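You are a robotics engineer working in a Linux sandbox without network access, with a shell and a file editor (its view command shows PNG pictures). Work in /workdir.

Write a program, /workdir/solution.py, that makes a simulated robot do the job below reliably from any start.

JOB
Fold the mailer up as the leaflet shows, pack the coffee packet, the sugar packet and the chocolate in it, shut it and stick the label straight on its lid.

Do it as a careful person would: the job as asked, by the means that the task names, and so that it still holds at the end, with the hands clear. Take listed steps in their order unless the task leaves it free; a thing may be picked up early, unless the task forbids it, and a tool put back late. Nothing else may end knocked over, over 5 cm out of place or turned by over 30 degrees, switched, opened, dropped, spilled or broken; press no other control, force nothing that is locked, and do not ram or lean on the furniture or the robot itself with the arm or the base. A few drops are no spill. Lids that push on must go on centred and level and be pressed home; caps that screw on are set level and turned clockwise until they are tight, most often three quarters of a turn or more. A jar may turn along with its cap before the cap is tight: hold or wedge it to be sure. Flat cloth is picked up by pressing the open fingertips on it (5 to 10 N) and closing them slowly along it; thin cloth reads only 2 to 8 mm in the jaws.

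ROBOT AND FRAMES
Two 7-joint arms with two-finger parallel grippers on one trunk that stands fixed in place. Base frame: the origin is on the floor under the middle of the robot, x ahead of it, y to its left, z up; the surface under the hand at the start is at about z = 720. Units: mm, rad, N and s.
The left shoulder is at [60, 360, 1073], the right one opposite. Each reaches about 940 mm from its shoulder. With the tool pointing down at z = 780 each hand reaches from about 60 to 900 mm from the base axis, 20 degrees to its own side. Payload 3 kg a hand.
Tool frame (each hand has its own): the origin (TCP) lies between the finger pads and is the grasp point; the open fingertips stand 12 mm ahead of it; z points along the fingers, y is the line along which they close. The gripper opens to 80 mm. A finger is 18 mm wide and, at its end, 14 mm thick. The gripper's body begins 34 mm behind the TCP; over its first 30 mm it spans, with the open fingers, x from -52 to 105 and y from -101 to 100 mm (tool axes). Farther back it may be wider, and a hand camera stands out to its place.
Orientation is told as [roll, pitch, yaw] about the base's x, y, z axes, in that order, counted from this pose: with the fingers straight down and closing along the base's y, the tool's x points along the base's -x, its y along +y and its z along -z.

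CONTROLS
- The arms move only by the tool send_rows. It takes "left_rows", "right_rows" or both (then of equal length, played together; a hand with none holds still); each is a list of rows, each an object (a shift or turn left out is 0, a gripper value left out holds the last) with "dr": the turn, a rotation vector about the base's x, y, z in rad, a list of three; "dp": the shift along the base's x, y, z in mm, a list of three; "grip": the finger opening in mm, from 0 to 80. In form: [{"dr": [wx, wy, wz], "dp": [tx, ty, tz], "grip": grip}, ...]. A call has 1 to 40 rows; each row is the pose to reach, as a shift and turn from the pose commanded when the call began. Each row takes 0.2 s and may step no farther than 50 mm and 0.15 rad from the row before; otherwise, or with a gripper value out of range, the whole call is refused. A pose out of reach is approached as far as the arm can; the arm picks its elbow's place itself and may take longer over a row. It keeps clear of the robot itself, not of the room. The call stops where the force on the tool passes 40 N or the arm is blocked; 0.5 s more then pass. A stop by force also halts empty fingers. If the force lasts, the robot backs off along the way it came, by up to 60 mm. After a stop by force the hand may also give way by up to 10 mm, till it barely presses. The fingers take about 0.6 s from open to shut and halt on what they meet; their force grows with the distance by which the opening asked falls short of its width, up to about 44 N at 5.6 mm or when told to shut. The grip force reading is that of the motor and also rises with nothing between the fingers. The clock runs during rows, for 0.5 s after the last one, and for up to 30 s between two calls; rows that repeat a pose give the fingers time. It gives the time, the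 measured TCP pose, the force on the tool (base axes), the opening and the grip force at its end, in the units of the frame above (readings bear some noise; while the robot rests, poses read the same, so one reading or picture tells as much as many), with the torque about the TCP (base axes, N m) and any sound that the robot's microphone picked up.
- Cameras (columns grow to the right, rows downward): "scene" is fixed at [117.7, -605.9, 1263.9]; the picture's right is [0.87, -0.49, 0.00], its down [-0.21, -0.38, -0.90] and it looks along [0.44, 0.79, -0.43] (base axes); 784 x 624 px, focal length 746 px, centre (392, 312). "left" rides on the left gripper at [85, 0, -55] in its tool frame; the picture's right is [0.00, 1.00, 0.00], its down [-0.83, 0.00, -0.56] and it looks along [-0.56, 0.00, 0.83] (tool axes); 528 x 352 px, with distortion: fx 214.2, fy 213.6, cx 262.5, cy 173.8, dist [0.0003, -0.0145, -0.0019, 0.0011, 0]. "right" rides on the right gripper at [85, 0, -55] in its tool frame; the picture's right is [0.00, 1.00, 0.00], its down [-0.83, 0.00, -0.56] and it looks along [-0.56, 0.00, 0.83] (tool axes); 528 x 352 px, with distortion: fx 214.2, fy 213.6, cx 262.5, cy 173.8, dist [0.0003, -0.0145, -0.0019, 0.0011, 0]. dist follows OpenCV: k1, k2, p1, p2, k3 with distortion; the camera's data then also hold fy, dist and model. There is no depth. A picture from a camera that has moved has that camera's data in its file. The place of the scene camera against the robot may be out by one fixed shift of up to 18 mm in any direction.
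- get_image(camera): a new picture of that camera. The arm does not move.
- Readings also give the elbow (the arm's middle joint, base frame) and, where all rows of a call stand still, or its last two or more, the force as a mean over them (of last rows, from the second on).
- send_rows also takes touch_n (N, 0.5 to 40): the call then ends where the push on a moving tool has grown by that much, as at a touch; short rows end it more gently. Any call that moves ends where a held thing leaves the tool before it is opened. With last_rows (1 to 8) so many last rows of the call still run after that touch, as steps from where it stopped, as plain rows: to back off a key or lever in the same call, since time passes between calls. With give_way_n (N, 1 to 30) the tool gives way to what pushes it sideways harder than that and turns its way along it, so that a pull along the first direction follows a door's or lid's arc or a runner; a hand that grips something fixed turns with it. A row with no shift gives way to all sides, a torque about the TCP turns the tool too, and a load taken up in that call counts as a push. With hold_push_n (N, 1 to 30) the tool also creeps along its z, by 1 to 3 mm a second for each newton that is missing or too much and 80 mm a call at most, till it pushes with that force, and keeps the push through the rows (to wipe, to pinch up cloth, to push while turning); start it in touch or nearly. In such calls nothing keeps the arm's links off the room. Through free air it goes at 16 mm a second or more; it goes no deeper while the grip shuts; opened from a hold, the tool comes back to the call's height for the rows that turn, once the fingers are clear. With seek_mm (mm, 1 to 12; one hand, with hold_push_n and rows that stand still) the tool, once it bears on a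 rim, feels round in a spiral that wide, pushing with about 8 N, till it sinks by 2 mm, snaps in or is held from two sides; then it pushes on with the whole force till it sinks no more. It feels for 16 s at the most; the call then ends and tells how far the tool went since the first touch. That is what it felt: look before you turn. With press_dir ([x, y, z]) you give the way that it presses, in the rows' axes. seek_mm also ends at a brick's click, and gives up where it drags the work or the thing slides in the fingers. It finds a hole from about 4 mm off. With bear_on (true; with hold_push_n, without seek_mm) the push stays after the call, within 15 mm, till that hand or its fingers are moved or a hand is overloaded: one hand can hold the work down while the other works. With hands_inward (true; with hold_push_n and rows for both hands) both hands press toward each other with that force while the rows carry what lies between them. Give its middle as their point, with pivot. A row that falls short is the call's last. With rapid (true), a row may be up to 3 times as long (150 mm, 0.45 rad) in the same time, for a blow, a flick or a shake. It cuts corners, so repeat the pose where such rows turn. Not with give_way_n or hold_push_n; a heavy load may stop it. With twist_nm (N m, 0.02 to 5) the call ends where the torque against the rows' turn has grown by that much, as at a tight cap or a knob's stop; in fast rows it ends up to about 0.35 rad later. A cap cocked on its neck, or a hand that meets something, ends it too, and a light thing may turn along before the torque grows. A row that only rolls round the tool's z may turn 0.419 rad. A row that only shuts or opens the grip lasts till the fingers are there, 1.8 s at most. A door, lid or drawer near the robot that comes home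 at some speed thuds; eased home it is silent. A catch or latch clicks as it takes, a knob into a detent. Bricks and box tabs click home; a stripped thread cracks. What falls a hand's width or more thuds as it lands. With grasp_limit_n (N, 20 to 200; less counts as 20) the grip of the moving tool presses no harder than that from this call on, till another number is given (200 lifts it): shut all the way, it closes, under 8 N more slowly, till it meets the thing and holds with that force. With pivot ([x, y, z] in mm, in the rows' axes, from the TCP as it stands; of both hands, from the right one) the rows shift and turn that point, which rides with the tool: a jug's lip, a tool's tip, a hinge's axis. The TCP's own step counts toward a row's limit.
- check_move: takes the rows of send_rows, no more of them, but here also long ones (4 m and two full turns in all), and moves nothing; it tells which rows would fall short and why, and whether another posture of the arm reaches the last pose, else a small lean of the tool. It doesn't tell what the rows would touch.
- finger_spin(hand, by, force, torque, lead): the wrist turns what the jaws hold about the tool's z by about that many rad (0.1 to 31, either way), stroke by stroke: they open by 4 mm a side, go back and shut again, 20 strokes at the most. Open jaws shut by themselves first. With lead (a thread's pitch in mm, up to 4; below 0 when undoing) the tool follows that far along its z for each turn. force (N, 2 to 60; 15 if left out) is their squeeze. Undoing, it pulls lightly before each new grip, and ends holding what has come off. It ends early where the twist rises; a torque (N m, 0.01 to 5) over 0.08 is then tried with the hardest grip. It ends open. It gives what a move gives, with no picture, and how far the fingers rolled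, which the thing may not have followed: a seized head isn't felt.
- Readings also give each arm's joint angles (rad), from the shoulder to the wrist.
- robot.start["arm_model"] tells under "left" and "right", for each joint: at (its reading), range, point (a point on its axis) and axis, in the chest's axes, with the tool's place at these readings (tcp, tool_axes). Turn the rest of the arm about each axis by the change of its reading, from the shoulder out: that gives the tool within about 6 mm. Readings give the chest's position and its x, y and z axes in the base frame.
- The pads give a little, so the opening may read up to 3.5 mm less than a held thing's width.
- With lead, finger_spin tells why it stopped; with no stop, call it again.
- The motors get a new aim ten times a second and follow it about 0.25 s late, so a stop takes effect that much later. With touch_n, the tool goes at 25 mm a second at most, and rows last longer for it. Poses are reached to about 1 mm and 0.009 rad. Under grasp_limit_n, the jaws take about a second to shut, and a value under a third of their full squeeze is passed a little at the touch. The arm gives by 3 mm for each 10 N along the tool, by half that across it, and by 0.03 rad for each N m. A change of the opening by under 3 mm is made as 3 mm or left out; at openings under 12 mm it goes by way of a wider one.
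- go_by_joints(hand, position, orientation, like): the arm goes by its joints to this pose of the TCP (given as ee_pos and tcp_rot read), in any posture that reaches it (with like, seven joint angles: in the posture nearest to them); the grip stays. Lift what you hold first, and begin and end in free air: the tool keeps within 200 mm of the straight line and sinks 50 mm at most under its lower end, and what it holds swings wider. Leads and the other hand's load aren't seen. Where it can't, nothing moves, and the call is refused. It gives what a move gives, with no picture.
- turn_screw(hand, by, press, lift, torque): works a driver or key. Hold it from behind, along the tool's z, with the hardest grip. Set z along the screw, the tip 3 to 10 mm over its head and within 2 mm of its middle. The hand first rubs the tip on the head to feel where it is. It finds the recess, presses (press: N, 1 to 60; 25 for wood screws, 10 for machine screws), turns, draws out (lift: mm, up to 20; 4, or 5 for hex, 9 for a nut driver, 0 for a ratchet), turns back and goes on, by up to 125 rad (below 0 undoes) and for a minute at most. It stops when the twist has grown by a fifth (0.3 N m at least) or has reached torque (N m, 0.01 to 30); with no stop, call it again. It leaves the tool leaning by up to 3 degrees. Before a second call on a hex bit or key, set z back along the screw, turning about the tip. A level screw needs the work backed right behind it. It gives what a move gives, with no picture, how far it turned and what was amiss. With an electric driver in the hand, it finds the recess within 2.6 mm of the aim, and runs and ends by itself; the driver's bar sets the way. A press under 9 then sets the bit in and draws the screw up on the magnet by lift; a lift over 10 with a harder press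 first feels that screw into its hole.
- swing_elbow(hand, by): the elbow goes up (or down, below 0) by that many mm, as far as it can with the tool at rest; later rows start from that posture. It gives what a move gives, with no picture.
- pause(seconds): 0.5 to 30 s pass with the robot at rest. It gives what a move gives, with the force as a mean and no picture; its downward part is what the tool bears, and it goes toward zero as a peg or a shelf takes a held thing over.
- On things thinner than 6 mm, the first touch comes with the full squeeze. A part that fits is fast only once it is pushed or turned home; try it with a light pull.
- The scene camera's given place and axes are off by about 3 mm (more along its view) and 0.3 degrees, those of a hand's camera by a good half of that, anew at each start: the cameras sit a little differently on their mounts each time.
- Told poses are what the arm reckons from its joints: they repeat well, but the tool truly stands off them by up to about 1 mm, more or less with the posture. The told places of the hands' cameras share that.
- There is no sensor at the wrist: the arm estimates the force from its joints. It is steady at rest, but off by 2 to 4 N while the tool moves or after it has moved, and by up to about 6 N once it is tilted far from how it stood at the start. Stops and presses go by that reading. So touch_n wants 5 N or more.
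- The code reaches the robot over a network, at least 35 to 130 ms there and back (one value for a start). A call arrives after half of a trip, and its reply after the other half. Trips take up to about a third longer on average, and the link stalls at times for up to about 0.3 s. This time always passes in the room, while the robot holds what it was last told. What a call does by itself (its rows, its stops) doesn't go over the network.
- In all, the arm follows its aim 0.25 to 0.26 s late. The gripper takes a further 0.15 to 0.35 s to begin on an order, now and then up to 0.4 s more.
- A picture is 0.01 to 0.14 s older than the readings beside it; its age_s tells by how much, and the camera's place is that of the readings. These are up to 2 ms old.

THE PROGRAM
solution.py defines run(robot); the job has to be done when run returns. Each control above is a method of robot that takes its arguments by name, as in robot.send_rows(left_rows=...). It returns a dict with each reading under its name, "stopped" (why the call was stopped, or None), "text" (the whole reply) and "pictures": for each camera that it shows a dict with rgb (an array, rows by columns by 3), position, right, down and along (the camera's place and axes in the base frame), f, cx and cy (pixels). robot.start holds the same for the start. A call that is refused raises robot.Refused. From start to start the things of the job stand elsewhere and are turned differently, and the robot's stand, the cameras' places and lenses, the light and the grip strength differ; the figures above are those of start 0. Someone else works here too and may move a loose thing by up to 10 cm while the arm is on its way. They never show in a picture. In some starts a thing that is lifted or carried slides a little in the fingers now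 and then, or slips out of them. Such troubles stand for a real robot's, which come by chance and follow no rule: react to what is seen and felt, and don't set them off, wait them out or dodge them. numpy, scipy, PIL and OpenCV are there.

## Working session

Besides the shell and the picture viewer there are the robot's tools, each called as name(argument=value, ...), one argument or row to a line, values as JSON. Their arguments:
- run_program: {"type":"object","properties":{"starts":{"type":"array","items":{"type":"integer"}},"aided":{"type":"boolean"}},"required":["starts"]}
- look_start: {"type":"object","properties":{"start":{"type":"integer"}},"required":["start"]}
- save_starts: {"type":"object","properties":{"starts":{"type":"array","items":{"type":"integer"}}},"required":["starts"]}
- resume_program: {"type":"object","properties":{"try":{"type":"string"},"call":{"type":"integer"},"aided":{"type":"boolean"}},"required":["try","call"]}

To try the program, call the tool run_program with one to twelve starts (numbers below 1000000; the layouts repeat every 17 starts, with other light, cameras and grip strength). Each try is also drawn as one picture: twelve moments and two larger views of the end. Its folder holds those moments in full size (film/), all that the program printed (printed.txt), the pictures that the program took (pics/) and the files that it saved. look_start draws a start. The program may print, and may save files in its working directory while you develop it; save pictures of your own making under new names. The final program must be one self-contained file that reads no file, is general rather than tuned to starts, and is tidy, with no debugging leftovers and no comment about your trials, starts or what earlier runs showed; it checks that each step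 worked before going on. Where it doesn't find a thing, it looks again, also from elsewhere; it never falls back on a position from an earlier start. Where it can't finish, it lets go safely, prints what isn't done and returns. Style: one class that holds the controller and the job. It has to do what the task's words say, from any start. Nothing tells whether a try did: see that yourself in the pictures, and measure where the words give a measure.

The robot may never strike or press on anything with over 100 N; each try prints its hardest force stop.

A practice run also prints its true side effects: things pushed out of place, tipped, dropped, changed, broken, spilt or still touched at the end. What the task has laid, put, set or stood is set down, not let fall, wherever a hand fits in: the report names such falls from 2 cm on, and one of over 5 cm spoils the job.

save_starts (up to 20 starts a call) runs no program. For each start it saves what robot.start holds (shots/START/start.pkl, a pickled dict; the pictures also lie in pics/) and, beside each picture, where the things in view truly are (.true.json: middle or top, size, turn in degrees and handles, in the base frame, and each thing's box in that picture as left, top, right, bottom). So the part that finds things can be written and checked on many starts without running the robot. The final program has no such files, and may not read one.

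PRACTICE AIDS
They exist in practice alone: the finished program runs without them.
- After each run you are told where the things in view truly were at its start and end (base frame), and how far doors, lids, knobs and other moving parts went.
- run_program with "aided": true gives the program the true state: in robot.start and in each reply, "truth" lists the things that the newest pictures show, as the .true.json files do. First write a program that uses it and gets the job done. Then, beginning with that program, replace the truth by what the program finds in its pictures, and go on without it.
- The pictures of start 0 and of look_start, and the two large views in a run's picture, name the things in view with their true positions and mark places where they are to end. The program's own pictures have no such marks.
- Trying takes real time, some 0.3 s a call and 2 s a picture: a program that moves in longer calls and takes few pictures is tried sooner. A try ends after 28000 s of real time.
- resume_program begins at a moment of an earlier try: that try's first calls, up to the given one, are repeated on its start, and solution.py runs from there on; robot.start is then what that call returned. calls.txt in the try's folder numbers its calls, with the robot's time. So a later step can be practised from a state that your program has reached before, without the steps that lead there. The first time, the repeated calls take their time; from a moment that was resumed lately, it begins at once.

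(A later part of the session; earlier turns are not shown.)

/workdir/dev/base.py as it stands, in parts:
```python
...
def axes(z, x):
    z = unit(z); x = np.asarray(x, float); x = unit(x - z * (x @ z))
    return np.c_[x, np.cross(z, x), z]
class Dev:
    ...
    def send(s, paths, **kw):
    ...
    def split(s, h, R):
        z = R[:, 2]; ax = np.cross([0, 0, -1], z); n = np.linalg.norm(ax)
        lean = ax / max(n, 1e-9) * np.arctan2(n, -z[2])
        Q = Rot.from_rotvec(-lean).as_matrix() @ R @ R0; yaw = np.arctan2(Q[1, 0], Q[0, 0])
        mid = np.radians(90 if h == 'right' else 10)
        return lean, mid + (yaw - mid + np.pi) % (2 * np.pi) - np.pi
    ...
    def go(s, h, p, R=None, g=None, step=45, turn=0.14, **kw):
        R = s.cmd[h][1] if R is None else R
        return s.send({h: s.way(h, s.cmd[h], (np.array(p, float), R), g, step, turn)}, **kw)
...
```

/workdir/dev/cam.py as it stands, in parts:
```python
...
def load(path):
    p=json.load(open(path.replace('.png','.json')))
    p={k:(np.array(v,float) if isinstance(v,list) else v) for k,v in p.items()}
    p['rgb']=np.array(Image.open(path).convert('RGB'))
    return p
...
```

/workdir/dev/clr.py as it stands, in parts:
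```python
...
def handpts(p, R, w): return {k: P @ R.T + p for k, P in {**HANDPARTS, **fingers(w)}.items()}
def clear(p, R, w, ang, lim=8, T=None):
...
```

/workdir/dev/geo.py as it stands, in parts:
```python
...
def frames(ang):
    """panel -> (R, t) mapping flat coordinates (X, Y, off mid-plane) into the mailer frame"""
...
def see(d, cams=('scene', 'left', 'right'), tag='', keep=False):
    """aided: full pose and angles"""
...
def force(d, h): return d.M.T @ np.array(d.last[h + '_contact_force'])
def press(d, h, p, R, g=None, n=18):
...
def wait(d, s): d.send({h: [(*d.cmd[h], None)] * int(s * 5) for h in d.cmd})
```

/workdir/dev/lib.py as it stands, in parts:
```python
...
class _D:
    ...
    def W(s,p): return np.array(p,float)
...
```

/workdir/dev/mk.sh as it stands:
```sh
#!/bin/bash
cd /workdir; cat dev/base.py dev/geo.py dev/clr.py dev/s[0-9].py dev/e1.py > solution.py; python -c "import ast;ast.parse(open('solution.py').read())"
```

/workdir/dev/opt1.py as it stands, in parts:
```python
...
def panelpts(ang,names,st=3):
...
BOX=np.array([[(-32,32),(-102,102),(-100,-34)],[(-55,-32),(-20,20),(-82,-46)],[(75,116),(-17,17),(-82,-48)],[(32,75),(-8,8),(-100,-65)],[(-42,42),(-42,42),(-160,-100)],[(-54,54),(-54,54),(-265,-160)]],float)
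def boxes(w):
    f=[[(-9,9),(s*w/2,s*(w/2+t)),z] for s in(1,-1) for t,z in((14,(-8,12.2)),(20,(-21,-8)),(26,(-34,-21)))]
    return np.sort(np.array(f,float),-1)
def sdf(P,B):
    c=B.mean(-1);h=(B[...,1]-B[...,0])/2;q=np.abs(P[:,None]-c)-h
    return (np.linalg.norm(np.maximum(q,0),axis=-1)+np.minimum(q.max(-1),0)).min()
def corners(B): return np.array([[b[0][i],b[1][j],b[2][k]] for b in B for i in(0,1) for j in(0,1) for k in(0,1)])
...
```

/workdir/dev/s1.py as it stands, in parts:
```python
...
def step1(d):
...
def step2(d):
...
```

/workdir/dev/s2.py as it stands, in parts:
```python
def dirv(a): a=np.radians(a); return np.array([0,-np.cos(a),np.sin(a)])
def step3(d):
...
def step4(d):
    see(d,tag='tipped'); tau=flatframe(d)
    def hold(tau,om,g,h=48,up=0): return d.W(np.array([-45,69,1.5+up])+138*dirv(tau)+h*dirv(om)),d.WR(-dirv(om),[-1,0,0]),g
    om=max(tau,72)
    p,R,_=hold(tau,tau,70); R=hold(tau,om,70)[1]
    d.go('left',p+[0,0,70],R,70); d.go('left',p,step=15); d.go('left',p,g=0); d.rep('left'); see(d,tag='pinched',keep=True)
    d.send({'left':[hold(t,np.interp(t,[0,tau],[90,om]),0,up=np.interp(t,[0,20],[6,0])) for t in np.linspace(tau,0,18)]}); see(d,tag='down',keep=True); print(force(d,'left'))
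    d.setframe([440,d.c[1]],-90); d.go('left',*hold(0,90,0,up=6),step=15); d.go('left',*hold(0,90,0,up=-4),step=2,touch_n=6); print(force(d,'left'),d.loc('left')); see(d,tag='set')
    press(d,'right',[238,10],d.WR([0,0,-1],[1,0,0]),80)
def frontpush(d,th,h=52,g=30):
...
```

View /workdir/runs/039_start7/film.png

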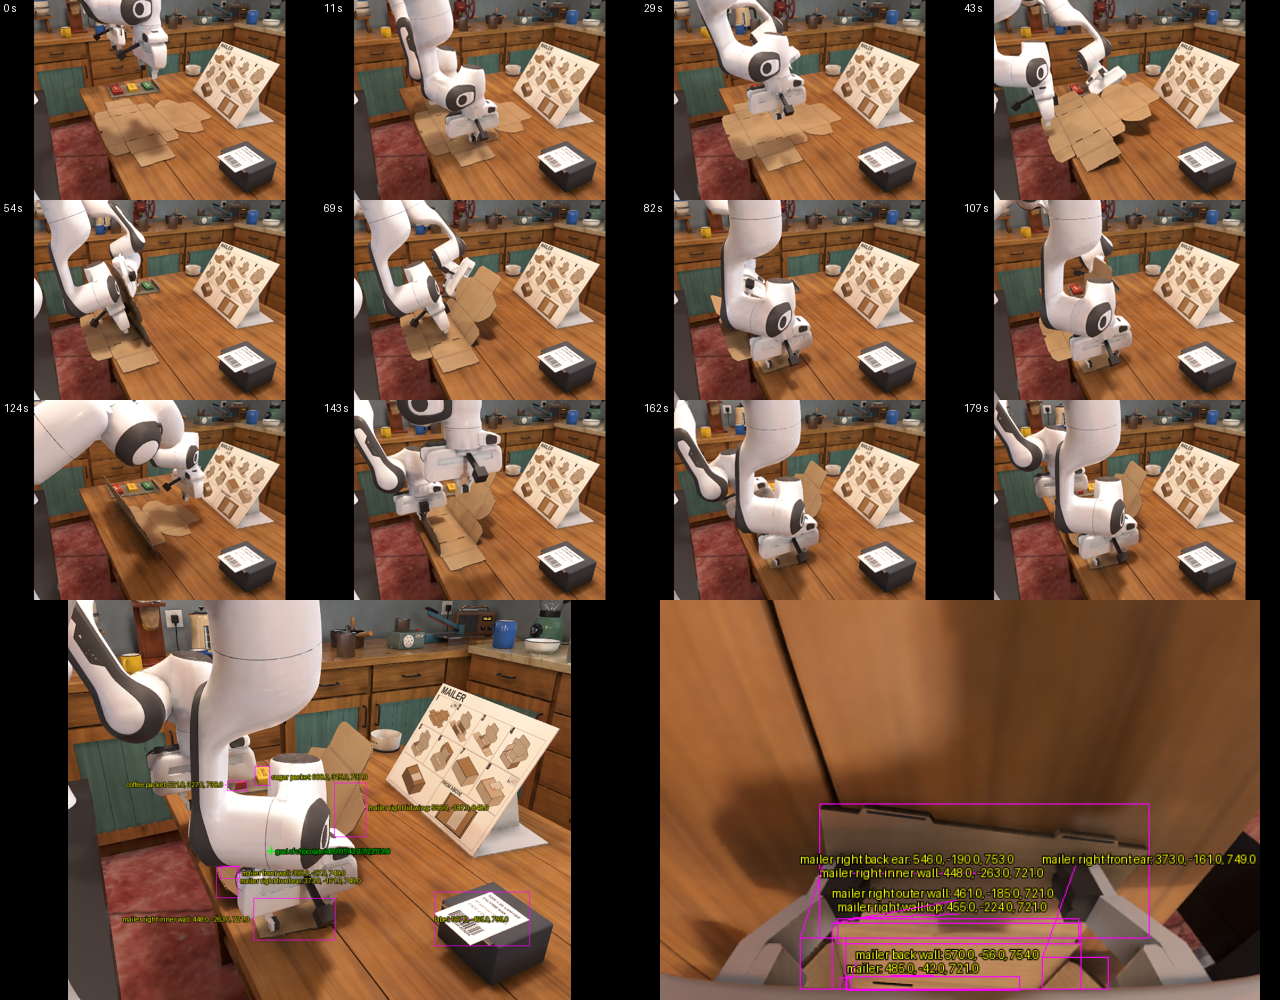

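```bash
cd /workdir; cat runs/039_start7/printed.txt | cut -c1-220; ls runs/039_start7/pics | tail -20; cat dev/kin.py dev/cam.py dev/lib.py dev/mont.py; python - <<'E'
import json
print(open('/workdir/shots/7/pics/000_scene.true.json').read()[:200] if False else '')
import glob; print(glob.glob('/workdir/shots/7/*'), glob.glob('/workdir/shots/7/pics/*'))
E
```

```text
  at [485.3 -36.1] -91.4 z 721.0 tilt 0 {}
edge 340.5
  at [426.  -36.3] -90.0 z 722.0 tilt 0 {}
  at [433.  -35.7] -90.0 z 722.0 tilt 0 {}
seesaw t35 [425.4 -36.  753.6] [ 20.3   0.  -90. ] front=-5
let go t43 [425.8 -36.9 748.8] [ 15.1   2.9 -89.2] fearR=3 wingL=2
press [ 3.2 -1.1 20.9] [-0.3  0.6 17.2] 2
held t49 [422.2 -37.  719.5] [  0.    0.  -90.9] back=18 wingL=20 lid=9
100 t54 [422.2 -37.  719.5] [  0.    0.  -90.9] back=100 wingL=10 lid=7
rest t68 [422.2 -37.  719.5] [  0.    0.  -90.9] back=52 wingL=8
press [ 3.2 -5.9 18.8] [238.1  10.3  15.2] 1
held t77 [420.3 -38.1 720.5] [  0.    0.  -90.4] back=51 wingL=8
140 t82 [420.  -38.  720.3] [ -0.   -0.2 -90.6] back=138 bearR=-3 bearL=-3 wingL=12 lid=12
rest t109 [419.9 -37.7 720.2] [ -0.4  -0.1 -90.5] back=79 wingL=8
tipped t129 [462.1 -38.  784.3] [-66.5   0.  -90.3] back~79 wingL~8
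 left t 135.4 p [-44.9  -5.  172.8] F [-1.4  1.6  1.5] w 2.9 q -1.0 -0.4 1.9 2.5 0.4 0.3 -1.0
pinched t135 [459.6 -38.2 784.1] [-65.1   0.1 -90.5] back=65 wingL~8 front=6
down t140 [422.4 -38.4 722.7] [ -2.1  -0.  -90.3] back=62 wingL=8 front=87
[0.2 1.4 0.9]
[0.4 1.  0.7] [-45.  -69.1  49.5]
set t143 [441.  -37.6 720.5] [  0.    0.  -89.5] back=62 wingL=8 front=89
press [ 3.5 -2.8 14.6] [237.8  10.3  15.3] 1
front t153 [485.  -41.8 720.3] [ -0.3  -0.  -99.6] back=63 wingL~8 front=75
[-0.4 -3.6  0.1]
rest t179 [485.4 -41.8 719.5] [  0.    0.  -99.7] back=63 wingL~8 front=50
109_right.json
109_right.png
112_scene.json
112_scene.png
113_left.json
113_left.png
114_right.json
114_right.png
122_scene.json
122_scene.png
123_left.json
123_left.png
124_right.json
124_right.png
132_scene.json
132_scene.png
133_left.json
133_left.png
134_right.json
134_right.png
import numpy as np, pickle
from scipy.spatial.transform import Rotation as Rot
AM=pickle.load(open('/workdir/shots/0/start.pkl','rb'))['arm_model']
CH=np.array([0,0,1073.])
R0=np.diag([-1.,1,-1])
def unit(v): v=np.asarray(v,float); return v/np.linalg.norm(v)
def rpy(r): return Rot.from_euler('xyz',r).as_matrix()@R0
def axes(z,x):
    z=unit(z);x=np.asarray(x,float);x=unit(x-z*(x@z));return np.c_[x,np.cross(z,x),z]
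def rod(a,t):
    K=np.array([[0,-a[2],a[1]],[a[2],0,-a[0]],[-a[1],a[0],0]]);return np.eye(3)+np.sin(t)*K+(1-np.cos(t))*K@K
class Arm:
    def __init__(s,h):
        m=AM[h];s.h=h;s.at=np.array(m['at']);s.rng=np.array(m['range']);s.P=np.array(m['point'])+CH;s.A=np.array([unit(a) for a in m['axis']])
        s.tcp=np.array(m['tcp'])+CH;s.R=Rot.from_matrix(np.array(m['tool_axes']).T).as_matrix()
    def fk(s,q):
        R=np.eye(3);t=np.zeros(3);P=[];A=[]
        for i in range(7):
            p=R@s.P[i]+t;a=R@s.A[i];P.append(p);A.append(a)
            Q=rod(a,q[i]-s.at[i]);R=Q@R;t=Q@(t-p)+p
        return R@s.tcp+t,R@s.R,np.array(P),np.array(A)
    def jac(s,q):
        p,R,P,A=s.fk(q);return p,R,np.r_[np.cross(A,p-P).T/300,A.T]
    def ik(s,p,R,q,qref=None,it=60):
        q=np.array(q,float)
        for k in range(it):
            pp,RR,J=s.jac(q);e=np.r_[(p-pp)/300,Rot.from_matrix(R@RR.T).as_rotvec()]
            Ji=J.T@np.linalg.inv(J@J.T+1e-4*np.eye(6));dq=Ji@e
            if qref is not None: dq+=(np.eye(7)-np.linalg.pinv(J)@J)@(0.3*(qref-q))
            n=np.abs(dq).max()
            q=np.clip(q+dq*min(1,0.3/max(n,1e-9)),s.rng[:,0],s.rng[:,1])
            if n<1e-4:break
        pp,RR,_,_=s.fk(q)
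        return q,np.linalg.norm(p-pp),np.linalg.norm(Rot.from_matrix(R@RR.T).as_rotvec())
ARM={h:Arm(h) for h in ('left','right')}
import numpy as np, cv2, json, pickle
from PIL import Image
def load(path):
    p=json.load(open(path.replace('.png','.json')))
    p={k:(np.array(v,float) if isinstance(v,list) else v) for k,v in p.items()}
    p['rgb']=np.array(Image.open(path).convert('RGB'))
    return p
def proj(p,P):
    P=np.atleast_2d(P)-p['position']
    x=P@p['right'];y=P@p['down'];z=P@p['along']
    x=x/z;y=y/z
    if 'dist' in p:
        k1,k2,p1,p2,k3=p['dist'];r2=x*x+y*y
        g=1+k1*r2+k2*r2*r2+k3*r2**3
        x,y=x*g+2*p1*x*y+p2*(r2+2*x*x),y*g+p1*(r2+2*y*y)+2*p2*x*y
    return np.c_[p['f']*x+p['cx'],p.get('fy',p['f'])*y+p['cy']]
def ray(p,uv):
    uv=np.atleast_2d(np.array(uv,float))
    K=np.array([[p['f'],0,p['cx']],[0,p.get('fy',p['f']),p['cy']],[0,0,1]])
    n=cv2.undistortPoints(uv.reshape(-1,1,2),K,np.array(p.get('dist',np.zeros(5)),float)).reshape(-1,2)
    return n[:,:1]*p['right']+n[:,1:]*p['down']+p['along']
def onz(p,uv,z):
    d=ray(p,uv);t=(z-p['position'][2])/d[:,2]
    return p['position']+d*t[:,None]
def ortho(p,c,ex,ey,ur,vr,res):
    u=np.arange(ur[0],ur[1],res);v=np.arange(vr[1],vr[0],-res)
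    U,V=np.meshgrid(u,v)
    P=np.array(c)+U.reshape(-1,1)*np.array(ex)+V.reshape(-1,1)*np.array(ey)
    q=proj(p,P).astype(np.float32).reshape(len(v),len(u),2)
    bad=((P-p['position'])@p['along']<0.5*np.linalg.norm(P-p['position'],axis=1)).reshape(len(v),len(u))
    q[bad]=-1
    return cv2.remap(p['rgb'],q[...,0],q[...,1],cv2.INTER_CUBIC)
def truth(s):
    T={}
    for c in ('scene','left','right'):
        for t in json.load(open(f'/workdir/shots/{s}/pics/000_{c}.true.json'))['things']: T[t['name']]=t
    return T
def start(s): return pickle.load(open(f'/workdir/shots/{s}/start.pkl','rb'))
import glob
for _f in ['/workdir/dev/%s.py'%n for n in ('base','geo','clr')]+sorted(glob.glob('/workdir/dev/s[0-9].py')): exec(open(_f).read())
class _D:
    M=np.eye(3); c=np.zeros(3)
    def W(s,p): return np.array(p,float)
    def WR(s,z,x): return axes(z,x)
D=_D()
import sys
from PIL import Image
def mont(files,out,cols,scale=1.0):
    ims=[Image.open(f).convert('RGB') for f in files]
    w,h=int(max(i.width for i in ims)*scale),int(max(i.height for i in ims)*scale)
    rows=(len(ims)+cols-1)//cols
    M=Image.new('RGB',(w*cols,h*rows))
    for k,i in enumerate(ims):
        M.paste(i.resize((int(i.width*scale),int(i.height*scale)),Image.LANCZOS),((k%cols)*w,(k//cols)*h))
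    M.save(out)
if __name__=='__main__':
    mont(sys.argv[4:],sys.argv[1],int(sys.argv[2]),float(sys.argv[3]))

['/workdir/shots/7/start.pkl', '/workdir/shots/7/pics'] ['/workdir/shots/7/pics/000_scene.png', '/workdir/shots/7/pics/000_left.json', '/workdir/shots/7/pics/000_left.png', '/workdir/shots/7/pics/000_scene.json', '/workdir/shots/7/pics/000_scene.true.json', '/workdir/shots/7/pics/000_right.true.json', '/workdir/shots/7/pics/000_right.png', '/workdir/shots/7/pics/000_left.true.json', '/workdir/shots/7/pics/000_right.json']
```

```bash
cd /workdir; ls view | head -50; python - <<'E'
from PIL import Image
im=Image.open('shots/7/pics/000_scene.png'); im.crop((480,120,784,400)).resize((1064,980),Image.LANCZOS).save('view/a.png')
import json
for t in json.load(open('shots/7/pics/000_scene.true.json'))['things']: print({k:v for k,v in t.items() if k!='box'})
E
```

```text
a.png
b.png
{'name': 'mailer', 'centre': [485.0, -36.0, 721.0], 'size': [216.0, 138.0, 3.0], 'yaw': -91.0, 'tilt': 0, 'foot_top_z': [720.0, 723.0]}
{'name': 'coffee packet', 'centre': [521.0, 327.0, 738.0], 'size': [110.0, 52.0, 20.0], 'yaw': -94.0, 'tilt': 0, 'foot_top_z': [728.0, 748.0]}
{'name': 'mailer inside', 'top': [489.0, -36.0, 723.0], 'size': [172.0, 111.0], 'yaw': -91.0}
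{'name': 'sugar packet', 'centre': [608.0, 315.0, 737.0], 'size': [90.0, 48.0, 18.0], 'yaw': -99.0, 'tilt': 0, 'foot_top_z': [728.0, 746.0]}
{'name': 'chocolate', 'centre': [695.0, 304.0, 736.0], 'size': [100.0, 45.0, 17.0], 'yaw': -95.0, 'tilt': 0, 'foot_top_z': [728.0, 745.0]}
{'name': 'label', 'centre': [667.0, -465.0, 795.0], 'size': [76.0, 114.0, 0.0], 'yaw': -89.0, 'tilt': 0, 'foot_top_z': [794.0, 796.0]}
{'name': 'order board', 'centre': [615.0, 315.0, 735.0], 'size': [150.0, 270.0, 30.0], 'yaw': -97.0, 'tilt': 0, 'foot_top_z': [720.0, 750.0]}
{'name': 'mailer right outer wall', 'centre': [482.0, -181.0, 721.0], 'moves': 'turns', 'axis': [-1.0, 0.02, 0.0], 'pivot': [483.0, -144.0, 721.0], 'now': 0.0, 'shut_open': [90.0, 0.0]}
{'name': 'mailer left inner wall', 'centre': [490.0, 188.0, 721.0], 'handles': [[491.0, 216.0, 721.0]], 'moves': 'turns', 'axis': [1.0, -0.02, 0.0], 'pivot': [490.0, 152.0, 721.0], 'now': 0.0, 'shut_open': [90.0, 0.0]}
{'name': 'mailer right wall top', 'centre': [481.0, -221.0, 721.0], 'moves': 'turns', 'axis': [-1.0, 0.02, 0.0], 'pivot': [481.0, -217.0, 721.0], 'now': 0.0, 'shut_open': [90.0, 0.0]}
{'name': 'mailer right back ear', 'centre': [587.0, -175.0, 721.0], 'handles': [[582.0, -200.0, 721.0]], 'moves': 'turns', 'axis': [-1.0, 0.02, 0.0], 'pivot': [589.0, -143.0, 721.0], 'now': 0.0, 'shut_open': [90.0, 0.0]}
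{'name': 'mailer left wall top', 'centre': [490.0, 149.0, 721.0], 'moves': 'turns', 'axis': [1.0, -0.02, 0.0], 'pivot': [490.0, 145.0, 721.0], 'now': 0.0, 'shut_open': [90.0, 0.0]}
{'name': 'mailer right inner wall', 'centre': [480.0, -260.0, 721.0], 'handles': [[480.0, -288.0, 721.0]], 'moves': 'turns', 'axis': [-1.0, 0.02, 0.0], 'pivot': [481.0, -224.0, 721.0], 'now': 0.0, 'shut_open': [90.0, 0.0]}
{'name': 'mailer right front ear', 'centre': [378.0, -170.0, 721.0], 'handles': [[382.0, -196.0, 721.0]], 'moves': 'turns', 'axis': [-1.0, 0.02, 0.0], 'pivot': [377.0, -139.0, 721.0], 'now': -0.0, 'shut_open': [90.0, 0.0]}
{'name': 'mailer back wall', 'centre': [591.0, -38.0, 721.0], 'moves': 'turns', 'axis': [-0.02, -1.0, 0.0], 'pivot': [554.0, -38.0, 721.0], 'now': -0.0, 'shut_open': [90.0, 0.0]}
{'name': 'mailer left outer wall', 'centre': [489.0, 109.0, 721.0], 'moves': 'turns', 'axis': [1.0, -0.02, 0.0], 'pivot': [488.0, 72.0, 721.0], 'now': 0.0, 'shut_open': [90.0, 0.0]}
```

View /workdir/view/a.png

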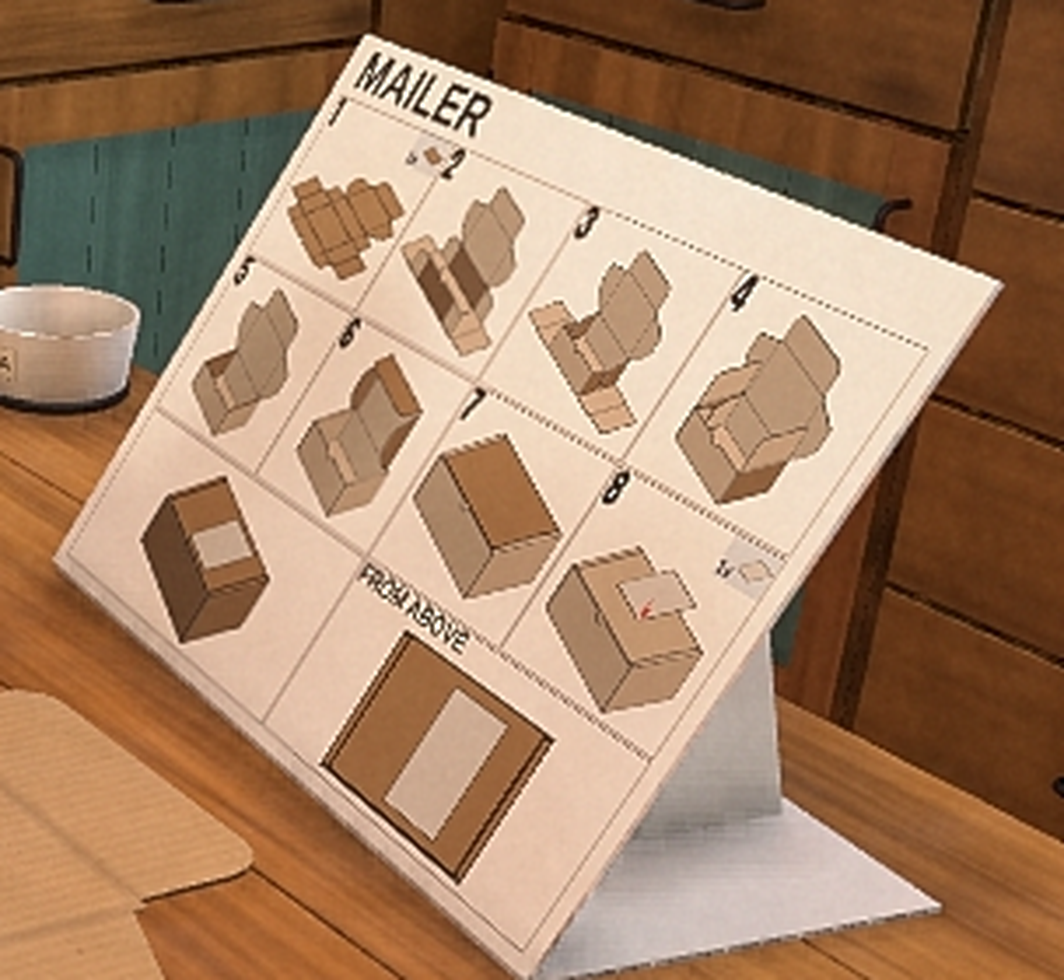

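```bash
cd /workdir; cat dev/opt2.py; sed -n 1,40p dev/opt1.py
```

```text
import sys
exec(open('/workdir/dev/opt1.py').read().split("if __name__")[0])
base={'back':79,'lid':1,'wingR':4,'front':90,'fearR':0}
O=np.r_[panelpts({**base,'wingR':12,'back':82},['back','lid','tuck','wingR','front','fearR'],5),panelpts({**base,'wingR':0,'back':75},['wingR'],5)]
O=O[O[:,0]>-30]
phis=np.array([-12,10,30,50,70,90,110]);E={f:panelpts({**base,'bearR':f},['bearR'],5) for f in phis}
FR={f:frames({**base,'bearR':f})['bearR'] for f in phis}
def pose(x,f,side):
    k=np.clip(f/110,0,1);a=x[:3]*(1-k)+x[3:6]*k;R=mkR(*a);w=np.clip(x[6]*(1-k)+x[7]*k,0,80);h=np.clip(x[8]*(1-k)+x[9]*k,20,55)
    FB=boxes(w);tips=corners(FB[[0 if side>0 else 3]]);tips=tips[tips[:,2]>0]
    Q,t=FR[f];c=Q@[105+50,69+h,-1.5]+t;n=Q[:,2]
    kk=(tips@R.T)@n;wt=np.exp((kk-kk.max())/2);tp=wt@tips/wt.sum()
    return c-R@tp,R,w,FB
def score(x,side):
    out=[]
    for f in phis:
        p,R,w,FB=pose(x,f,side);B=np.r_[BOX,FB];W=corners(B)@R.T+p
        s=min(W[:,2].min()-3,np.maximum(275-W[:,0],W[:,2]-80).min())
        s=min(s,sdf((O-p)@R,B)-1.5);Le=(E[f]-p)@R;e=sdf(Le,FB)
        out.append(min(s,sdf(Le,BOX)-1.5,30+min(0,e+2)*6,sdf(Le,FB[3:] if side>0 else FB[:3])+(30 if w<8 else 0)))
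    return np.array(out)
def cost(x,side): return -score(x,side).min()+0.01*np.abs(x[:3]-x[3:6]).sum()+0.1*max(0,x[1]-50)+0.1*max(0,x[4]-45)
rng=np.random.default_rng(int(sys.argv[1]))
for x0,side in eval(sys.argv[2]):
    m=np.array(x0,float);sg=np.array([20,10,25,20,10,25,20,20,8,8.]);best=(1e9,m)
    for it in range(22):
        X=m+sg*rng.normal(size=(24,10));c=np.array([cost(x,side) for x in X]);o=np.argsort(c)[:6]
        if c[o[0]]<best[0]:best=(c[o[0]],X[o[0]])
        sg=0.7*sg+0.3*np.sqrt(((X[o]-m)**2).mean(0));m=X[o].mean(0)
    print(side,best[1].round(),score(best[1],side),flush=True)
exec(open('/workdir/dev/lib.py').read())
from scipy.spatial import cKDTree
def panelpts(ang,names,st=3):
    F=frames(ang);out=[]
    for n in names:
        poly=np.array(PANELS[n][3],float);lo,hi=poly.min(0),poly.max(0)
        G=np.stack(np.meshgrid(np.arange(lo[0],hi[0]+.1,st),np.arange(lo[1],hi[1]+.1,st),[0.]),-1).reshape(-1,3)
        G=G[polydist(G,poly)<-1.4]
        E=np.concatenate([np.linspace(a,b,int(np.linalg.norm(b-a)/st)+2) for a,b in zip(poly,np.roll(poly,-1,0))]);G=np.r_[G,np.c_[E,0*E[:,0]]]
        out.append(G@F[n][0].T+F[n][1])
    return np.concatenate(out)
BOX=np.array([[(-32,32),(-102,102),(-100,-34)],[(-55,-32),(-20,20),(-82,-46)],[(75,116),(-17,17),(-82,-48)],[(32,75),(-8,8),(-100,-65)],[(-42,42),(-42,42),(-160,-100)],[(-54,54),(-54,54),(-265,-160)]],float)
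def boxes(w):
    f=[[(-9,9),(s*w/2,s*(w/2+t)),z] for s in(1,-1) for t,z in((14,(-8,12.2)),(20,(-21,-8)),(26,(-34,-21)))]
    return np.sort(np.array(f,float),-1)
def sdf(P,B):
    c=B.mean(-1);h=(B[...,1]-B[...,0])/2;q=np.abs(P[:,None]-c)-h
    return (np.linalg.norm(np.maximum(q,0),axis=-1)+np.minimum(q.max(-1),0)).min()
def corners(B): return np.array([[b[0][i],b[1][j],b[2][k]] for b in B for i in(0,1) for j in(0,1) for k in(0,1)])
def mkR(az,lean,roll):
    az,lean,roll=np.radians([az,lean,roll])
    return Rot.from_rotvec(np.array([-np.sin(az),np.cos(az),0])*lean).as_matrix()@Rot.from_euler('z',roll).as_matrix()@axes([0,0,-1],[1,0,0])
if __name__=='__main__':
    base={'back':79,'lid':1,'wingR':8,'front':90,'fearR':0}
    O=panelpts(base,['back','lid','tuck','wingR','front','fearR'],4)
    FB=boxes(0);tips=corners(FB[[0,3]]);tips=tips[tips[:,2]>0];C=corners(np.r_[BOX,FB])
    phis=[0,20,40,60,80,100,115];E={f:panelpts({**base,'bearR':f},['bearR'],4) for f in phis}
    def score(R,f,r,h):
        Q,t=frames({**base,'bearR':f})['bearR'];c=Q@[105+r,69+h,-1.5]+t;n=Q[:,2]
        k=(tips@R.T)@n;tp=tips[k>k.max()-1.5].mean(0);p=c-R@tp
        W=C@R.T+p
        s=min(W[:,2].min()-3,np.maximum(275-W[:,0],W[:,2]-80).min())
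        if s<-5: return s,p
        L=(O-p)@R;L=L[np.abs(L[:,0]-30)<110]
        s=min(s,sdf(L,np.r_[BOX,FB])-1.5) if len(L) else s
        Le=(E[f]-p)@R
        return min(s,sdf(Le,BOX)-1.5, 30 if sdf(Le,FB)>-1 else sdf(Le,FB)*3),p
    G=[(az,le,ro) for le in(0,15,30,45,60) for az in(range(-180,180,30) if le else[0]) for ro in range(-180,180,20)]
    S=np.array([[max(score(mkR(*g),f,r,h)[0] for r,h in((52,50),(56,30))) for f in phis] for g in G])
    pickle.dump((G,S),open('/tmp/S.pkl','wb'))
```

```bash
cd /workdir; cat > dev/s3.py <<'E'
def mkR(az,lean,roll):
    az,lean,roll=np.radians([az,lean,roll])
    return Rot.from_rotvec(np.array([-np.sin(az),np.cos(az),0])*lean).as_matrix()@Rot.from_euler('z',roll).as_matrix()@axes([0,0,-1],[1,0,0])
def leanR(lx,ly,roll):
    # wrist displaced toward +X by lx and toward +Y by ly degrees; camera toward azimuth roll
    return Rot.from_rotvec(np.radians([-ly,lx,0])).as_matrix()@Rot.from_euler('z',np.radians(roll)).as_matrix()@axes([0,0,-1],[1,0,0])
def mirror_pose(P,sx=1,sy=1):
    S=np.diag([sx,sy,1.]); R=S@P[1]
    if sx*sy<0: R=R*[1,-1,1]
    return S@P[0],R,P[2]
def touchpose(ang,panel,xy,R,w=0,side=0,face=-1):
    """TCP with the fingertip (side: which finger, 0 both) on a panel's outer (face -1) or inner face"""
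    ys={0:(-w/2-14,w/2+14),1:(w/2,w/2+14),-1:(-w/2-14,-w/2)}[side]
    tips=np.array([(x,y,12.2) for x in(-9,9) for y in ys])
    Q,t=frames(ang)[panel]; c=Q@[*xy,1.5*face]+t
    kk=-face*tips@R.T@Q[:,2]; wt=np.exp((kk-kk.max())/2)
    return c-R@(wt@tips/wt.sum()),R,w
def knots(K,F,f): return np.array([np.interp(f,F,k) for k in np.array(K,float).T])
def earpose(f,wall,K,which='back',F=(-10,70,140)):
    lx,ly,ro,h,r=knots(K,F,f); e=which[0]+'earR'; s=1 if which=='back' else -1
    return touchpose({which:wall,e:f},e,(105+r,s*(69+h)),leanR(lx,ly,ro))
E
cat > dev/opt.py <<'E'
import sys
exec(open('/workdir/dev/opt1.py').read().split("if __name__")[0])
def handcloud(p,R,w): 
    P=np.concatenate(list(handpts(np.array(p,float),R,w).values())); return P[::3]
def cem(cost,m,sg,it=22,n=24,seed=0):
    rng=np.random.default_rng(seed); m=np.array(m,float); sg=np.array(sg,float); best=(cost(m),m)
    for i in range(it):
        X=m+sg*rng.normal(size=(n,len(m)));c=np.array([cost(x) for x in X]);o=np.argsort(c)[:n//4]
        if c[o[0]]<best[0]:best=(c[o[0]],X[o[0]])
        sg=0.7*sg+0.3*np.sqrt(((X[o]-m)**2).mean(0));m=X[o].mean(0)
    return best[1]
def gap(P,O,fing=True):
    p,R,w=P; B=np.r_[BOX,boxes(w)] if fing else BOX
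    L=(O-p)@R; L=L[(np.abs(L[:,0]-30)<125)&(np.abs(L[:,1])<140)&(L[:,2]<50)]
    return min(sdf(L,B)-1.5,35) if len(L) else 35
def floor(P):
    p,R,w=P; W=corners(np.r_[BOX,boxes(w)])@R.T+p
    return min(W[:,2].min()-3,np.maximum(265+W[:,1],W[:,2]-80).min())
E
cat > /tmp/o3.py <<'E'
exec(open('/workdir/dev/opt.py').read())
which=sys.argv[1]; B=float(sys.argv[2]); e=which[0]+'earR'
base={'back':B,'lid':1,'wingR':8,'front':90,'fearR':0,'bearR':0 if which=='back' else 85}
O=np.r_[panelpts(base,[n for n in('back','lid','tuck','wingR','front','fearR','bearR') if n!=e],6),panelpts({**base,'back':B+8},['lid','wingR','tuck'],6),handcloud([-68,-69,49.5],axes([0,0,-1],[-1,0,0]),3)]
O=O[O[:,0]>-50]
phis=[-12,15,40,65,90,115,140];E={f:panelpts({**base,e:f},[e],5) for f in phis}
def K(x): 
    k=x.reshape(3,5).copy(); k[:,3]=np.clip(k[:,3],25,48); k[:,4]=np.clip(k[:,4],46,52); return k
def score(x):
    out=[]
    for f in phis:
        P=earpose(f,base[which],K(x),which)
        out.append(min(floor(P),gap(P,O),gap(P,E[f],False),35+6*min(0,sdf((E[f]-P[0])@P[1],boxes(0))+0.5)))
    return np.array(out)
def cost(x):
    k=K(x); return -min(score(x).min(),16)+0.02*np.abs(np.diff(k[:,:3],axis=0)).sum()+0.03*np.hypot(k[:,0],k[:,1]).sum()
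for x0 in eval(sys.argv[3]):
    x=cem(cost,np.ravel([list(k)+[40,50] for k in x0]),[10,10,20,6,2]*3,it=25); print(K(x).round().astype(int).tolist(),score(x),flush=True)
E
(timeout 500 python /tmp/o3.py back 62 "[[(40,0,180),(20,-10,-120),(0,-10,-100)][:1]+[(20,-10,220),(0,-10,260)],[(45,10,-90),(20,0,-90),(0,-15,-70)],[(40,0,0),(20,-10,-30),(5,-10,-50)]]" > /tmp/a.txt &
timeout 500 python /tmp/o3.py front 62 "[[(0,0,0),(0,0,0),(10,0,-30)],[(0,0,-45),(0,0,-45),(0,0,-45)],[(0,0,-90),(0,0,-90),(20,0,-90)]]" > /tmp/b.txt; wait); cat /tmp/a.txt /tmp/b.txt
```

```text
[[38, -19, 184, 37, 48], [55, -30, 201, 48, 52], [-4, -21, 281, 48, 52]] [3.3 6.5 2.3 1.5 8.9 2.1 0.8]
[[39, -2, -39, 37, 51], [32, -11, -88, 27, 52], [6, -13, -95, 48, 52]] [ 4.2  4.4  5.6  9.1  8.9 15.1 14.4]
[[36, -25, 8, 45, 52], [29, -11, -47, 38, 46], [2, -9, -93, 42, 52]] [ 3.9  8.1  9.1  7.9 11.4 14.3 12.9]
[[10, -13, 28, 39, 50], [-1, -5, -4, 48, 46], [-1, -6, -7, 48, 52]] [19.  19.7 19.5 15.6 15.4 15.4 16.4]
[[4, -16, -18, 36, 51], [6, -10, -31, 48, 46], [5, -4, -30, 48, 52]] [15.4 17.1 13.7 14.8 14.  13.9 14.6]
[[7, 0, -85, 41, 52], [3, 0, -97, 48, 48], [8, 3, -107, 48, 52]] [19.6 20.7 21.1 21.9 23.  21.2 17.1]
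```

```bash
cd /workdir; sed -i 's/np.array(\[-45,69,1.5+up\])/np.array([XH,69,1.5+up])/; s/^def dirv/XH=-68\ndef dirv/' dev/s2.py; python - <<'E'
s=open('/workdir/dev/s2.py').read()
s=s[:s.index("    press(d,'right',[238,10]")]
s+="    d.loaded.add('left'); d.go('left',d.cmd['left'][0]-[0,0,4],step=2); print(force(d,'left'))\n"
open('/workdir/dev/s2.py','w').write(s)
E
cat >> dev/s3.py <<'E'
KB=[[36,-25,8,45,52],[29,-11,-47,38,46],[2,-9,-93,42,52]]
KF=[[5,0,-85,43,50],[3,0,-95,46,50],[8,0,-105,48,50]]
def play(d,h,P,**kw): return d.send({h:[(d.W(p),d.M@R,g) for p,R,g in P]},**kw)
def goto(d,h,P,off=(0,0,0),**kw): return d.go(h,d.W(P[0]+np.array(off)),d.M@P[1],P[2],**kw)
def check(d,P,tag='',lim=6,ang=None): 
    c=clear(*P,{**d.ang,**(ang or {})},lim)
    if c: print('CLR',tag,c)
def hold(d,s):
    for k in range(int(np.ceil(s/8))): wait(d,min(8,s-8*k))
def ear(d,which,K,peak=140,t=20,off=(60,0,50)):
    w=d.ang[which]; P=lambda f: earpose(f,w,K,which)
    check(d,P(-14),'ear0')
    goto(d,'right',P(-14),np.array(off)+[30,0,90]); goto(d,'right',P(-14),off); goto(d,'right',P(-14),step=15); see(d,tag='at ear',keep=True)
    for a,b in((-14,40),(40,90),(90,peak)):
        play(d,'right',[P(f) for f in np.linspace(a,b,8)]); see(d,tag=b,keep=True); print('   ',force(d,'right'),force(d,'left'))
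    hold(d,t); play(d,'right',[P(f) for f in np.linspace(peak,65,8)])
    goto(d,'right',P(65),(40,-10,90)); see(d,tag='ear rest')
E
cat > dev/e1.py <<'E'
def run(robot):
    d = Dev(robot); step1(d); step2(d); step3(d); step4(d)
    ear(d,'back',KB); ear(d,'front',KF,off=(0,0,60))
E
dev/mk.sh
```

```text
(no output)
```

run_program(
  starts=[7],
  aided=true,
)

```text
start 7: the program ran to its end; ended at 212 s after 151 calls; force stops 3, the hardest at 53 N; side effects: none; picture: runs/040_start7/film.png
truly, at the start (base frame, mm): mailer middle [485.0, -36.0, 721.0], turned -91.0 degrees; coffee packet middle [521.0, 327.0, 738.0], turned -94.0 degrees; mailer inside top [489.0, -36.0, 723.0], turned -91.0 degrees; sugar packet middle [608.0, 315.0, 737.0], turned -99.0 degrees; chocolate middle [695.0, 304.0, 736.0], turned -95.0 degrees; label middle [667.0, -465.0, 795.0], turned -89.0 degrees; order board middle [615.0, 315.0, 735.0], turned -97.0 degrees; mailer right outer wall middle [482.0, -181.0, 721.0], turned to 0.0 degrees (shut 90.0, open 0.0); mailer left inner wall middle [490.0, 188.0, 721.0], turned to 0.0 degrees (shut 90.0, open 0.0); mailer right wall top middle [481.0, -221.0, 721.0], turned to 0.0 degrees (shut 90.0, open 0.0); mailer right back ear middle [587.0, -175.0, 721.0], turned to 0.0 degrees (shut 90.0, open 0.0); mailer left wall top middle [490.0, 149.0, 721.0], turned to 0.0 degrees (shut 90.0, open 0.0); mailer right inner wall middle [480.0, -260.0, 721.0], turned to 0.0 degrees (shut 90.0, open 0.0); mailer right front ear middle [378.0, -170.0, 721.0], turned to -0.0 degrees (shut 90.0, open 0.0); mailer back wall middle [591.0, -38.0, 721.0], turned to -0.0 degrees (shut 90.0, open 0.0); mailer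 left outer wall middle [489.0, 109.0, 721.0], turned to 0.0 degrees (shut 90.0, open 0.0)
truly, at the end (base frame, mm): mailer middle [408.0, -49.0, 722.0], turned -83.0 degrees; mailer inside top [412.0, -49.0, 723.0], turned -83.0 degrees; sugar packet middle [608.0, 315.0, 737.0], turned -99.0 degrees; chocolate middle [695.0, 304.0, 736.0], turned -95.0 degrees; label middle [667.0, -465.0, 795.0], turned -89.0 degrees; mailer front wall middle [304.0, -61.0, 722.0], turned to 0.5 degrees (shut 90.0, open 0.0); mailer left outer wall middle [392.0, 95.0, 722.0], turned to -0.0 degrees (shut 90.0, open 0.0); mailer left front ear middle [289.0, 74.0, 722.0], turned to 0.0 degrees (shut 90.0, open 0.0); mailer back wall middle [511.0, -37.0, 736.0], turned to 22.6 degrees (shut 90.0, open 0.0); mailer right front ear middle [321.0, -197.0, 722.0], turned to 0.7 degrees (shut 90.0, open 0.0); mailer left back ear middle [493.0, 98.0, 735.0], turned to 0.0 degrees (shut 90.0, open 0.0); mailer right wall top middle [430.0, -233.0, 722.0], turned to -0.1 degrees (shut 90.0, open 0.0); mailer right outer wall middle [425.0, -193.0, 722.0], turned to 0.0 degrees (shut 90.0, open 0.0); mailer right inner wall middle [434.0, -272.0, 721.0], turned to 0.1 degrees (shut 90.0, open 0.0); mailer right back ear middle [525.0, -173.0, 735.0], turned to 0.1 degrees (shut 90.0, open 0.0); mailer lid middle [606.0, -26.0, 775.0], turned to -0.6 degrees (shut 90.0, open 0.0)
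truly, parts that move: mailer right outer wall turns from 90 (shut) to 0 (open) degrees: 0 at the start, 0 to 0.3 on the way, 0 at the end; mailer left inner wall turns from 90 (shut) to 0 (open) degrees: 0 at the start, 0 to 0 on the way, -0 at the end; mailer right wall top turns from 90 (shut) to 0 (open) degrees: 0 at the start, -0.1 to 0.1 on the way, -0.1 at the end; mailer right back ear turns from 90 (shut) to 0 (open) degrees: 0 at the start, 0 to 0.1 on the way, 0.1 at the end; mailer left wall top turns from 90 (shut) to 0 (open) degrees: 0 at the start, 0 to 0.2 on the way, 0.1 at the end; mailer right inner wall turns from 90 (shut) to 0 (open) degrees: 0 at the start, 0 to 0.1 on the way, 0.1 at the end; mailer right front ear turns from 90 (shut) to 0 (open) degrees: -0 at the start, -0 to 3 on the way, 0.7 at the end; mailer back wall turns from 90 (shut) to 0 (open) degrees: -0 at the start, -1.3 to 23.2 on the way, 22.6 at the end
1.4 p [ -67.8 -117.4   19.5] F [-0.6 -0.  -0.5] w 0.0 q -0.7 -0.9 2.3 2.5 1.4 0.4 -1.1
pinched t131 [411.2 -63.8 720.3] [ -0.3  -0.  -83.2] back=23 wingL~8
down t136 [411.2 -63.8 720.3] [ -0.3  -0.  -83.2] back=23 wingL~8
[0.1 1.2 1.6]
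[-0.5 -0.3  0.7] [-68.1 -69.6  44.8]
set t140 [411.2 -63.8 720.3] [ -0.3  -0.  -83.2] back=23 wingL=8
[0.5 0.7 0.8]
CLR ear0 body/table:-32.7 body/outerR:-1.4 body/topR:-0.6 body/innerR:-1.5 cam/table:-25.4 f+/table:-12.9 f+/bearR:-1.4 f-/table:-6.3 f-/bearR:-1.5
STOP stopped in row 6 (right hand): the force on the tool passed its limit at 52 N (the re
at ear t146 [408.5 -55.4 720.3] [ -0.3  -0.  -82.9] back=23 wingL~8
STOP stopped in row 2 (right hand): the force on the tool passed its limit at 53 N (the re
40 t147 [408.4 -49.2 720.3] [ -0.3   0.  -83.3] back=23 wingL~8
    [-1.9 -1.7  0.8] [-1.1  0.8 -0.8]
90 t150 [408.4 -49.2 720.3] [ -0.3   0.  -83.3] back=23 wingL~8
    [-1.1  0.1  0.1] [-0.8  1.2 -1.6]
140 t154 [408.4 -49.2 720.3] [ -0.3   0.  -83.3] back=23 wingL~8
    [ 1.4 -1.  -0.3] [-0.2  1.6 -0.5]
ear rest t180 [408.4 -49.2 720.3] [ -0.3   0.  -83.3] back=23 wingL=8
CLR ear0 f+/table:-10.8 f+/fearR:-1.4 f-/table:-12 f-/fearR:-1.4
SHORT right hand out of reach, approached as far as the arm can: row 1 (row 1: the arm would meet the other arm; short by 28.0 mm and 0.0 rad)
SHORT right hand out of reach, approached as far as the arm can: row 1 (row 1: the arm would meet the other arm; short by 14.0 mm and 0.0 rad)
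at ear t185 [408.4 -49.2 720.3] [ -0.3   0.  -83.3] back=23 wingL~8
SHORT right hand out of reach, approached as far as the arm can: row 1 (row 1: the arm would meet the other arm; short by 37.0 mm and 0.0 rad)
40 t186 [408.4 -49.2 720.3] [ -0.3   0.  -83.3] back=23 wingL~8
    [ 0.9 -0.2  0.8] [ 0.1 -0.4  1.3]
SHORT right hand out of reach, approached as far as the arm can: row 1 (row 1: the arm would meet the other arm; short by 35.0 mm and 0.035 rad)
90 t187 [408.4 -49.2 720.3] [ -0.3   0.  -83.3] back=23 wingL~8
    [ 0.9 -0.3  0.7] [ 0.2 -0.4  1.3]
SHORT right hand out of reach, approached as far as the arm can: row 1 (row 1: the arm would meet the other arm; short by 32.0 mm and 0.07 rad)
140 t188 [408.4 -49.2 720.3] [ -0.3   0.  -83.3] back=23 wingL~8
    [ 0.9 -0.3  0.6] [ 0.1 -0.4  1.4]
SHORT right hand out of reach, approached as far as the arm can: row 1 (row 1: the arm would meet the other arm; short by 45.0 mm and 0.122 rad)
ear rest t212 [408.4 -49.2 720.3] [ -0.3   0.  -83.3] back=23 wingL~8
```

```bash
cd /workdir; head -22 runs/040_start7/printed.txt | cut -c1-200
```

```text
  at [485.3 -36.1] -91.4 z 721.0 tilt 0 {}
edge 340.5
  at [425.7 -36. ] -89.7 z 722.0 tilt 0 {}
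  at [433.7 -36. ] -89.7 z 722.0 tilt 0 {}
seesaw t35 [425.4 -36.  755. ] [ 20.9  -0.2 -90. ] front=-6
let go t42 [425.9 -36.9 749. ] [ 14.8   2.9 -89.2] fearR=3 wingL=2
press [ 5.9 -2.4 20.2] [ 0.4  0.7 17.3] 2
held t48 [424.  -38.  719.5] [  0.    0.  -90.6] back=18 wingL=20 lid=9
STOP stopped in row 4 (right hand): the force on the tool passed its limit at 46 N (the re
100 t50 [423.8 -39.  720.5] [  0.8  -0.  -90.8] back=23 wingL=19 lid=8
rest t66 [384.  -64.8 719.7] [ -0.3  -0.  -82. ] back=23 wingL=8
press [ 1.  -4.5 15.2] [238.4  10.1  15.6] 1
held t75 [383.8 -64.8 720.2] [ -0.4  -0.1 -81.9] back=23 wingL=8
140 t80 [384.  -64.8 720.3] [ -0.3  -0.  -82. ] back=23 wingL~8
rest t106 [384.  -64.8 720.5] [  0.   0. -82.] back=23 wingL=8
tipped t126 [384.  -64.6 720.5] [  0.   0. -82.] back~23 wingL~8
SHORT left hand out of reach, approached as far as the arm can: row 4 (row 4: the arm would meet the robot's body; short by 4.0 mm and 0.0 rad)
SHORT left hand out of reach, approached as far as the arm can: row 1 (row 1: the arm would meet the robot's body; short by 18.0 mm and 0.0 rad)
 left t 131.4 p [ -67.8 -117.4   19.5] F [-0.6 -0.  -0.5] w 0.0 q -0.7 -0.9 2.3 2.5 1.4 0.4 -1.1
pinched t131 [411.2 -63.8 720.3] [ -0.3  -0.  -83.2] back=23 wingL~8
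down t136 [411.2 -63.8 720.3] [ -0.3  -0.  -83.2] back=23 wingL~8
[0.1 1.2 1.6]
```

View /workdir/runs/040_start7/film.png

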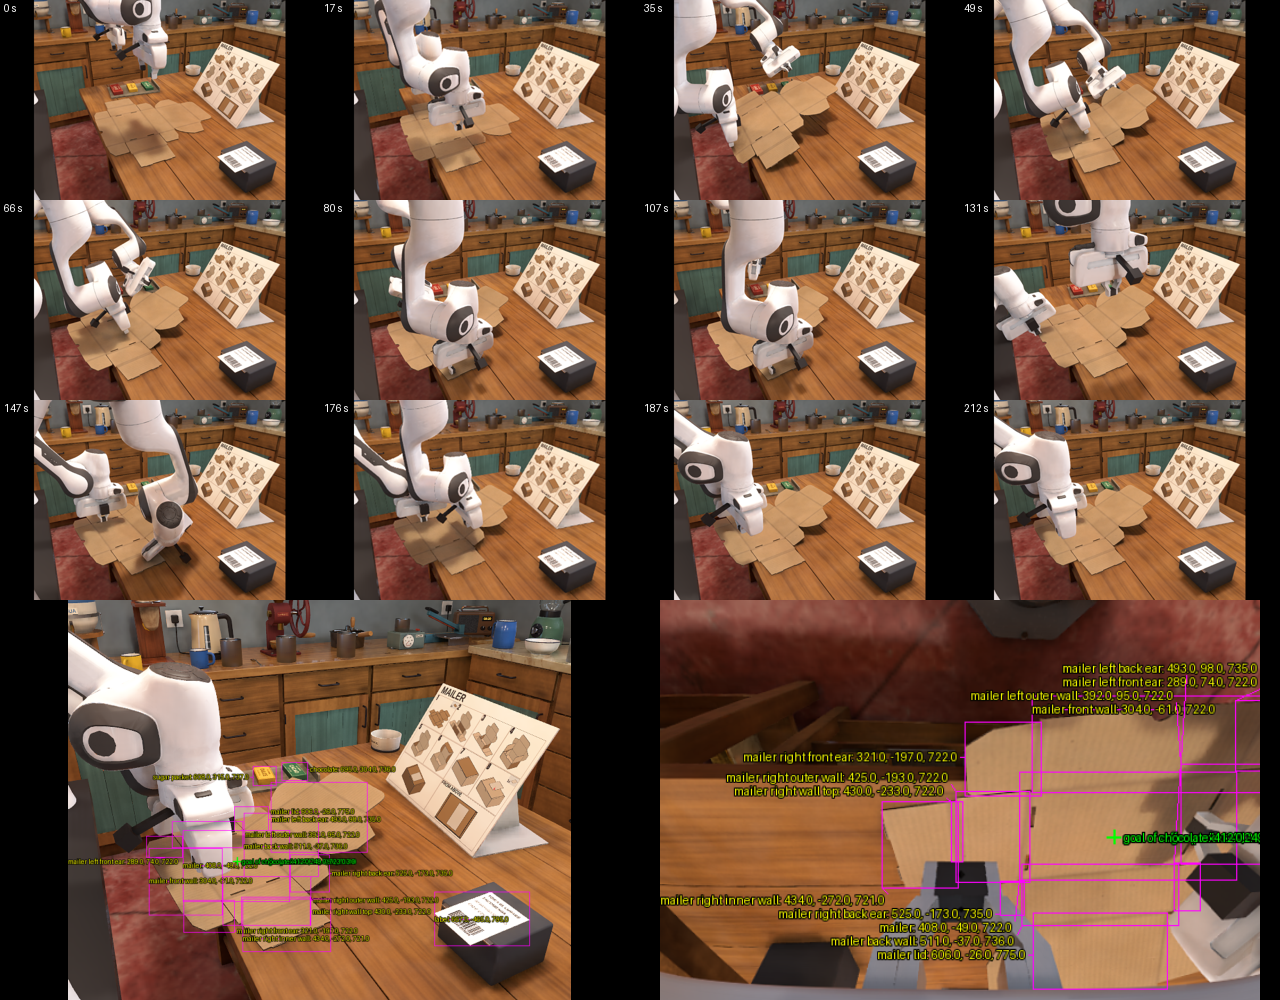

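```bash
cd /workdir; sed -n 40,62p runs/040_start7/calls.txt | tr '\n' ';'; ls runs/040_start7/pics/*.png | sed -n 12,26p | xargs -n1 basename | tr '\n' ' '; ls runs/040_start7
```

```text
40 48.5 s send_rows;41 48.5 s get_image;42 48.6 s get_image;43 48.6 s get_image;44 49.8 s send_rows;45 49.9 s get_image;46 50.0 s get_image;47 50.0 s get_image;48 58.6 s send_rows;49 61.1 s send_rows;50 66.1 s send_rows;51 66.2 s get_image;52 66.2 s get_image;53 66.3 s get_image;54 67.3 s send_rows;55 70.4 s send_rows;56 71.4 s send_rows;57 73.7 s send_rows;58 74.8 s send_rows;59 74.9 s get_image;60 75.0 s get_image;61 75.0 s get_image;62 79.9 s send_rows;034_right.png 040_scene.png 041_left.png 042_right.png 049_scene.png 050_left.png 051_right.png 053_scene.png 054_left.png 055_right.png 061_scene.png 062_left.png 063_right.png 070_scene.png 071_left.png calls.txt
film
film.png
pics
printed.txt
solution.py
```

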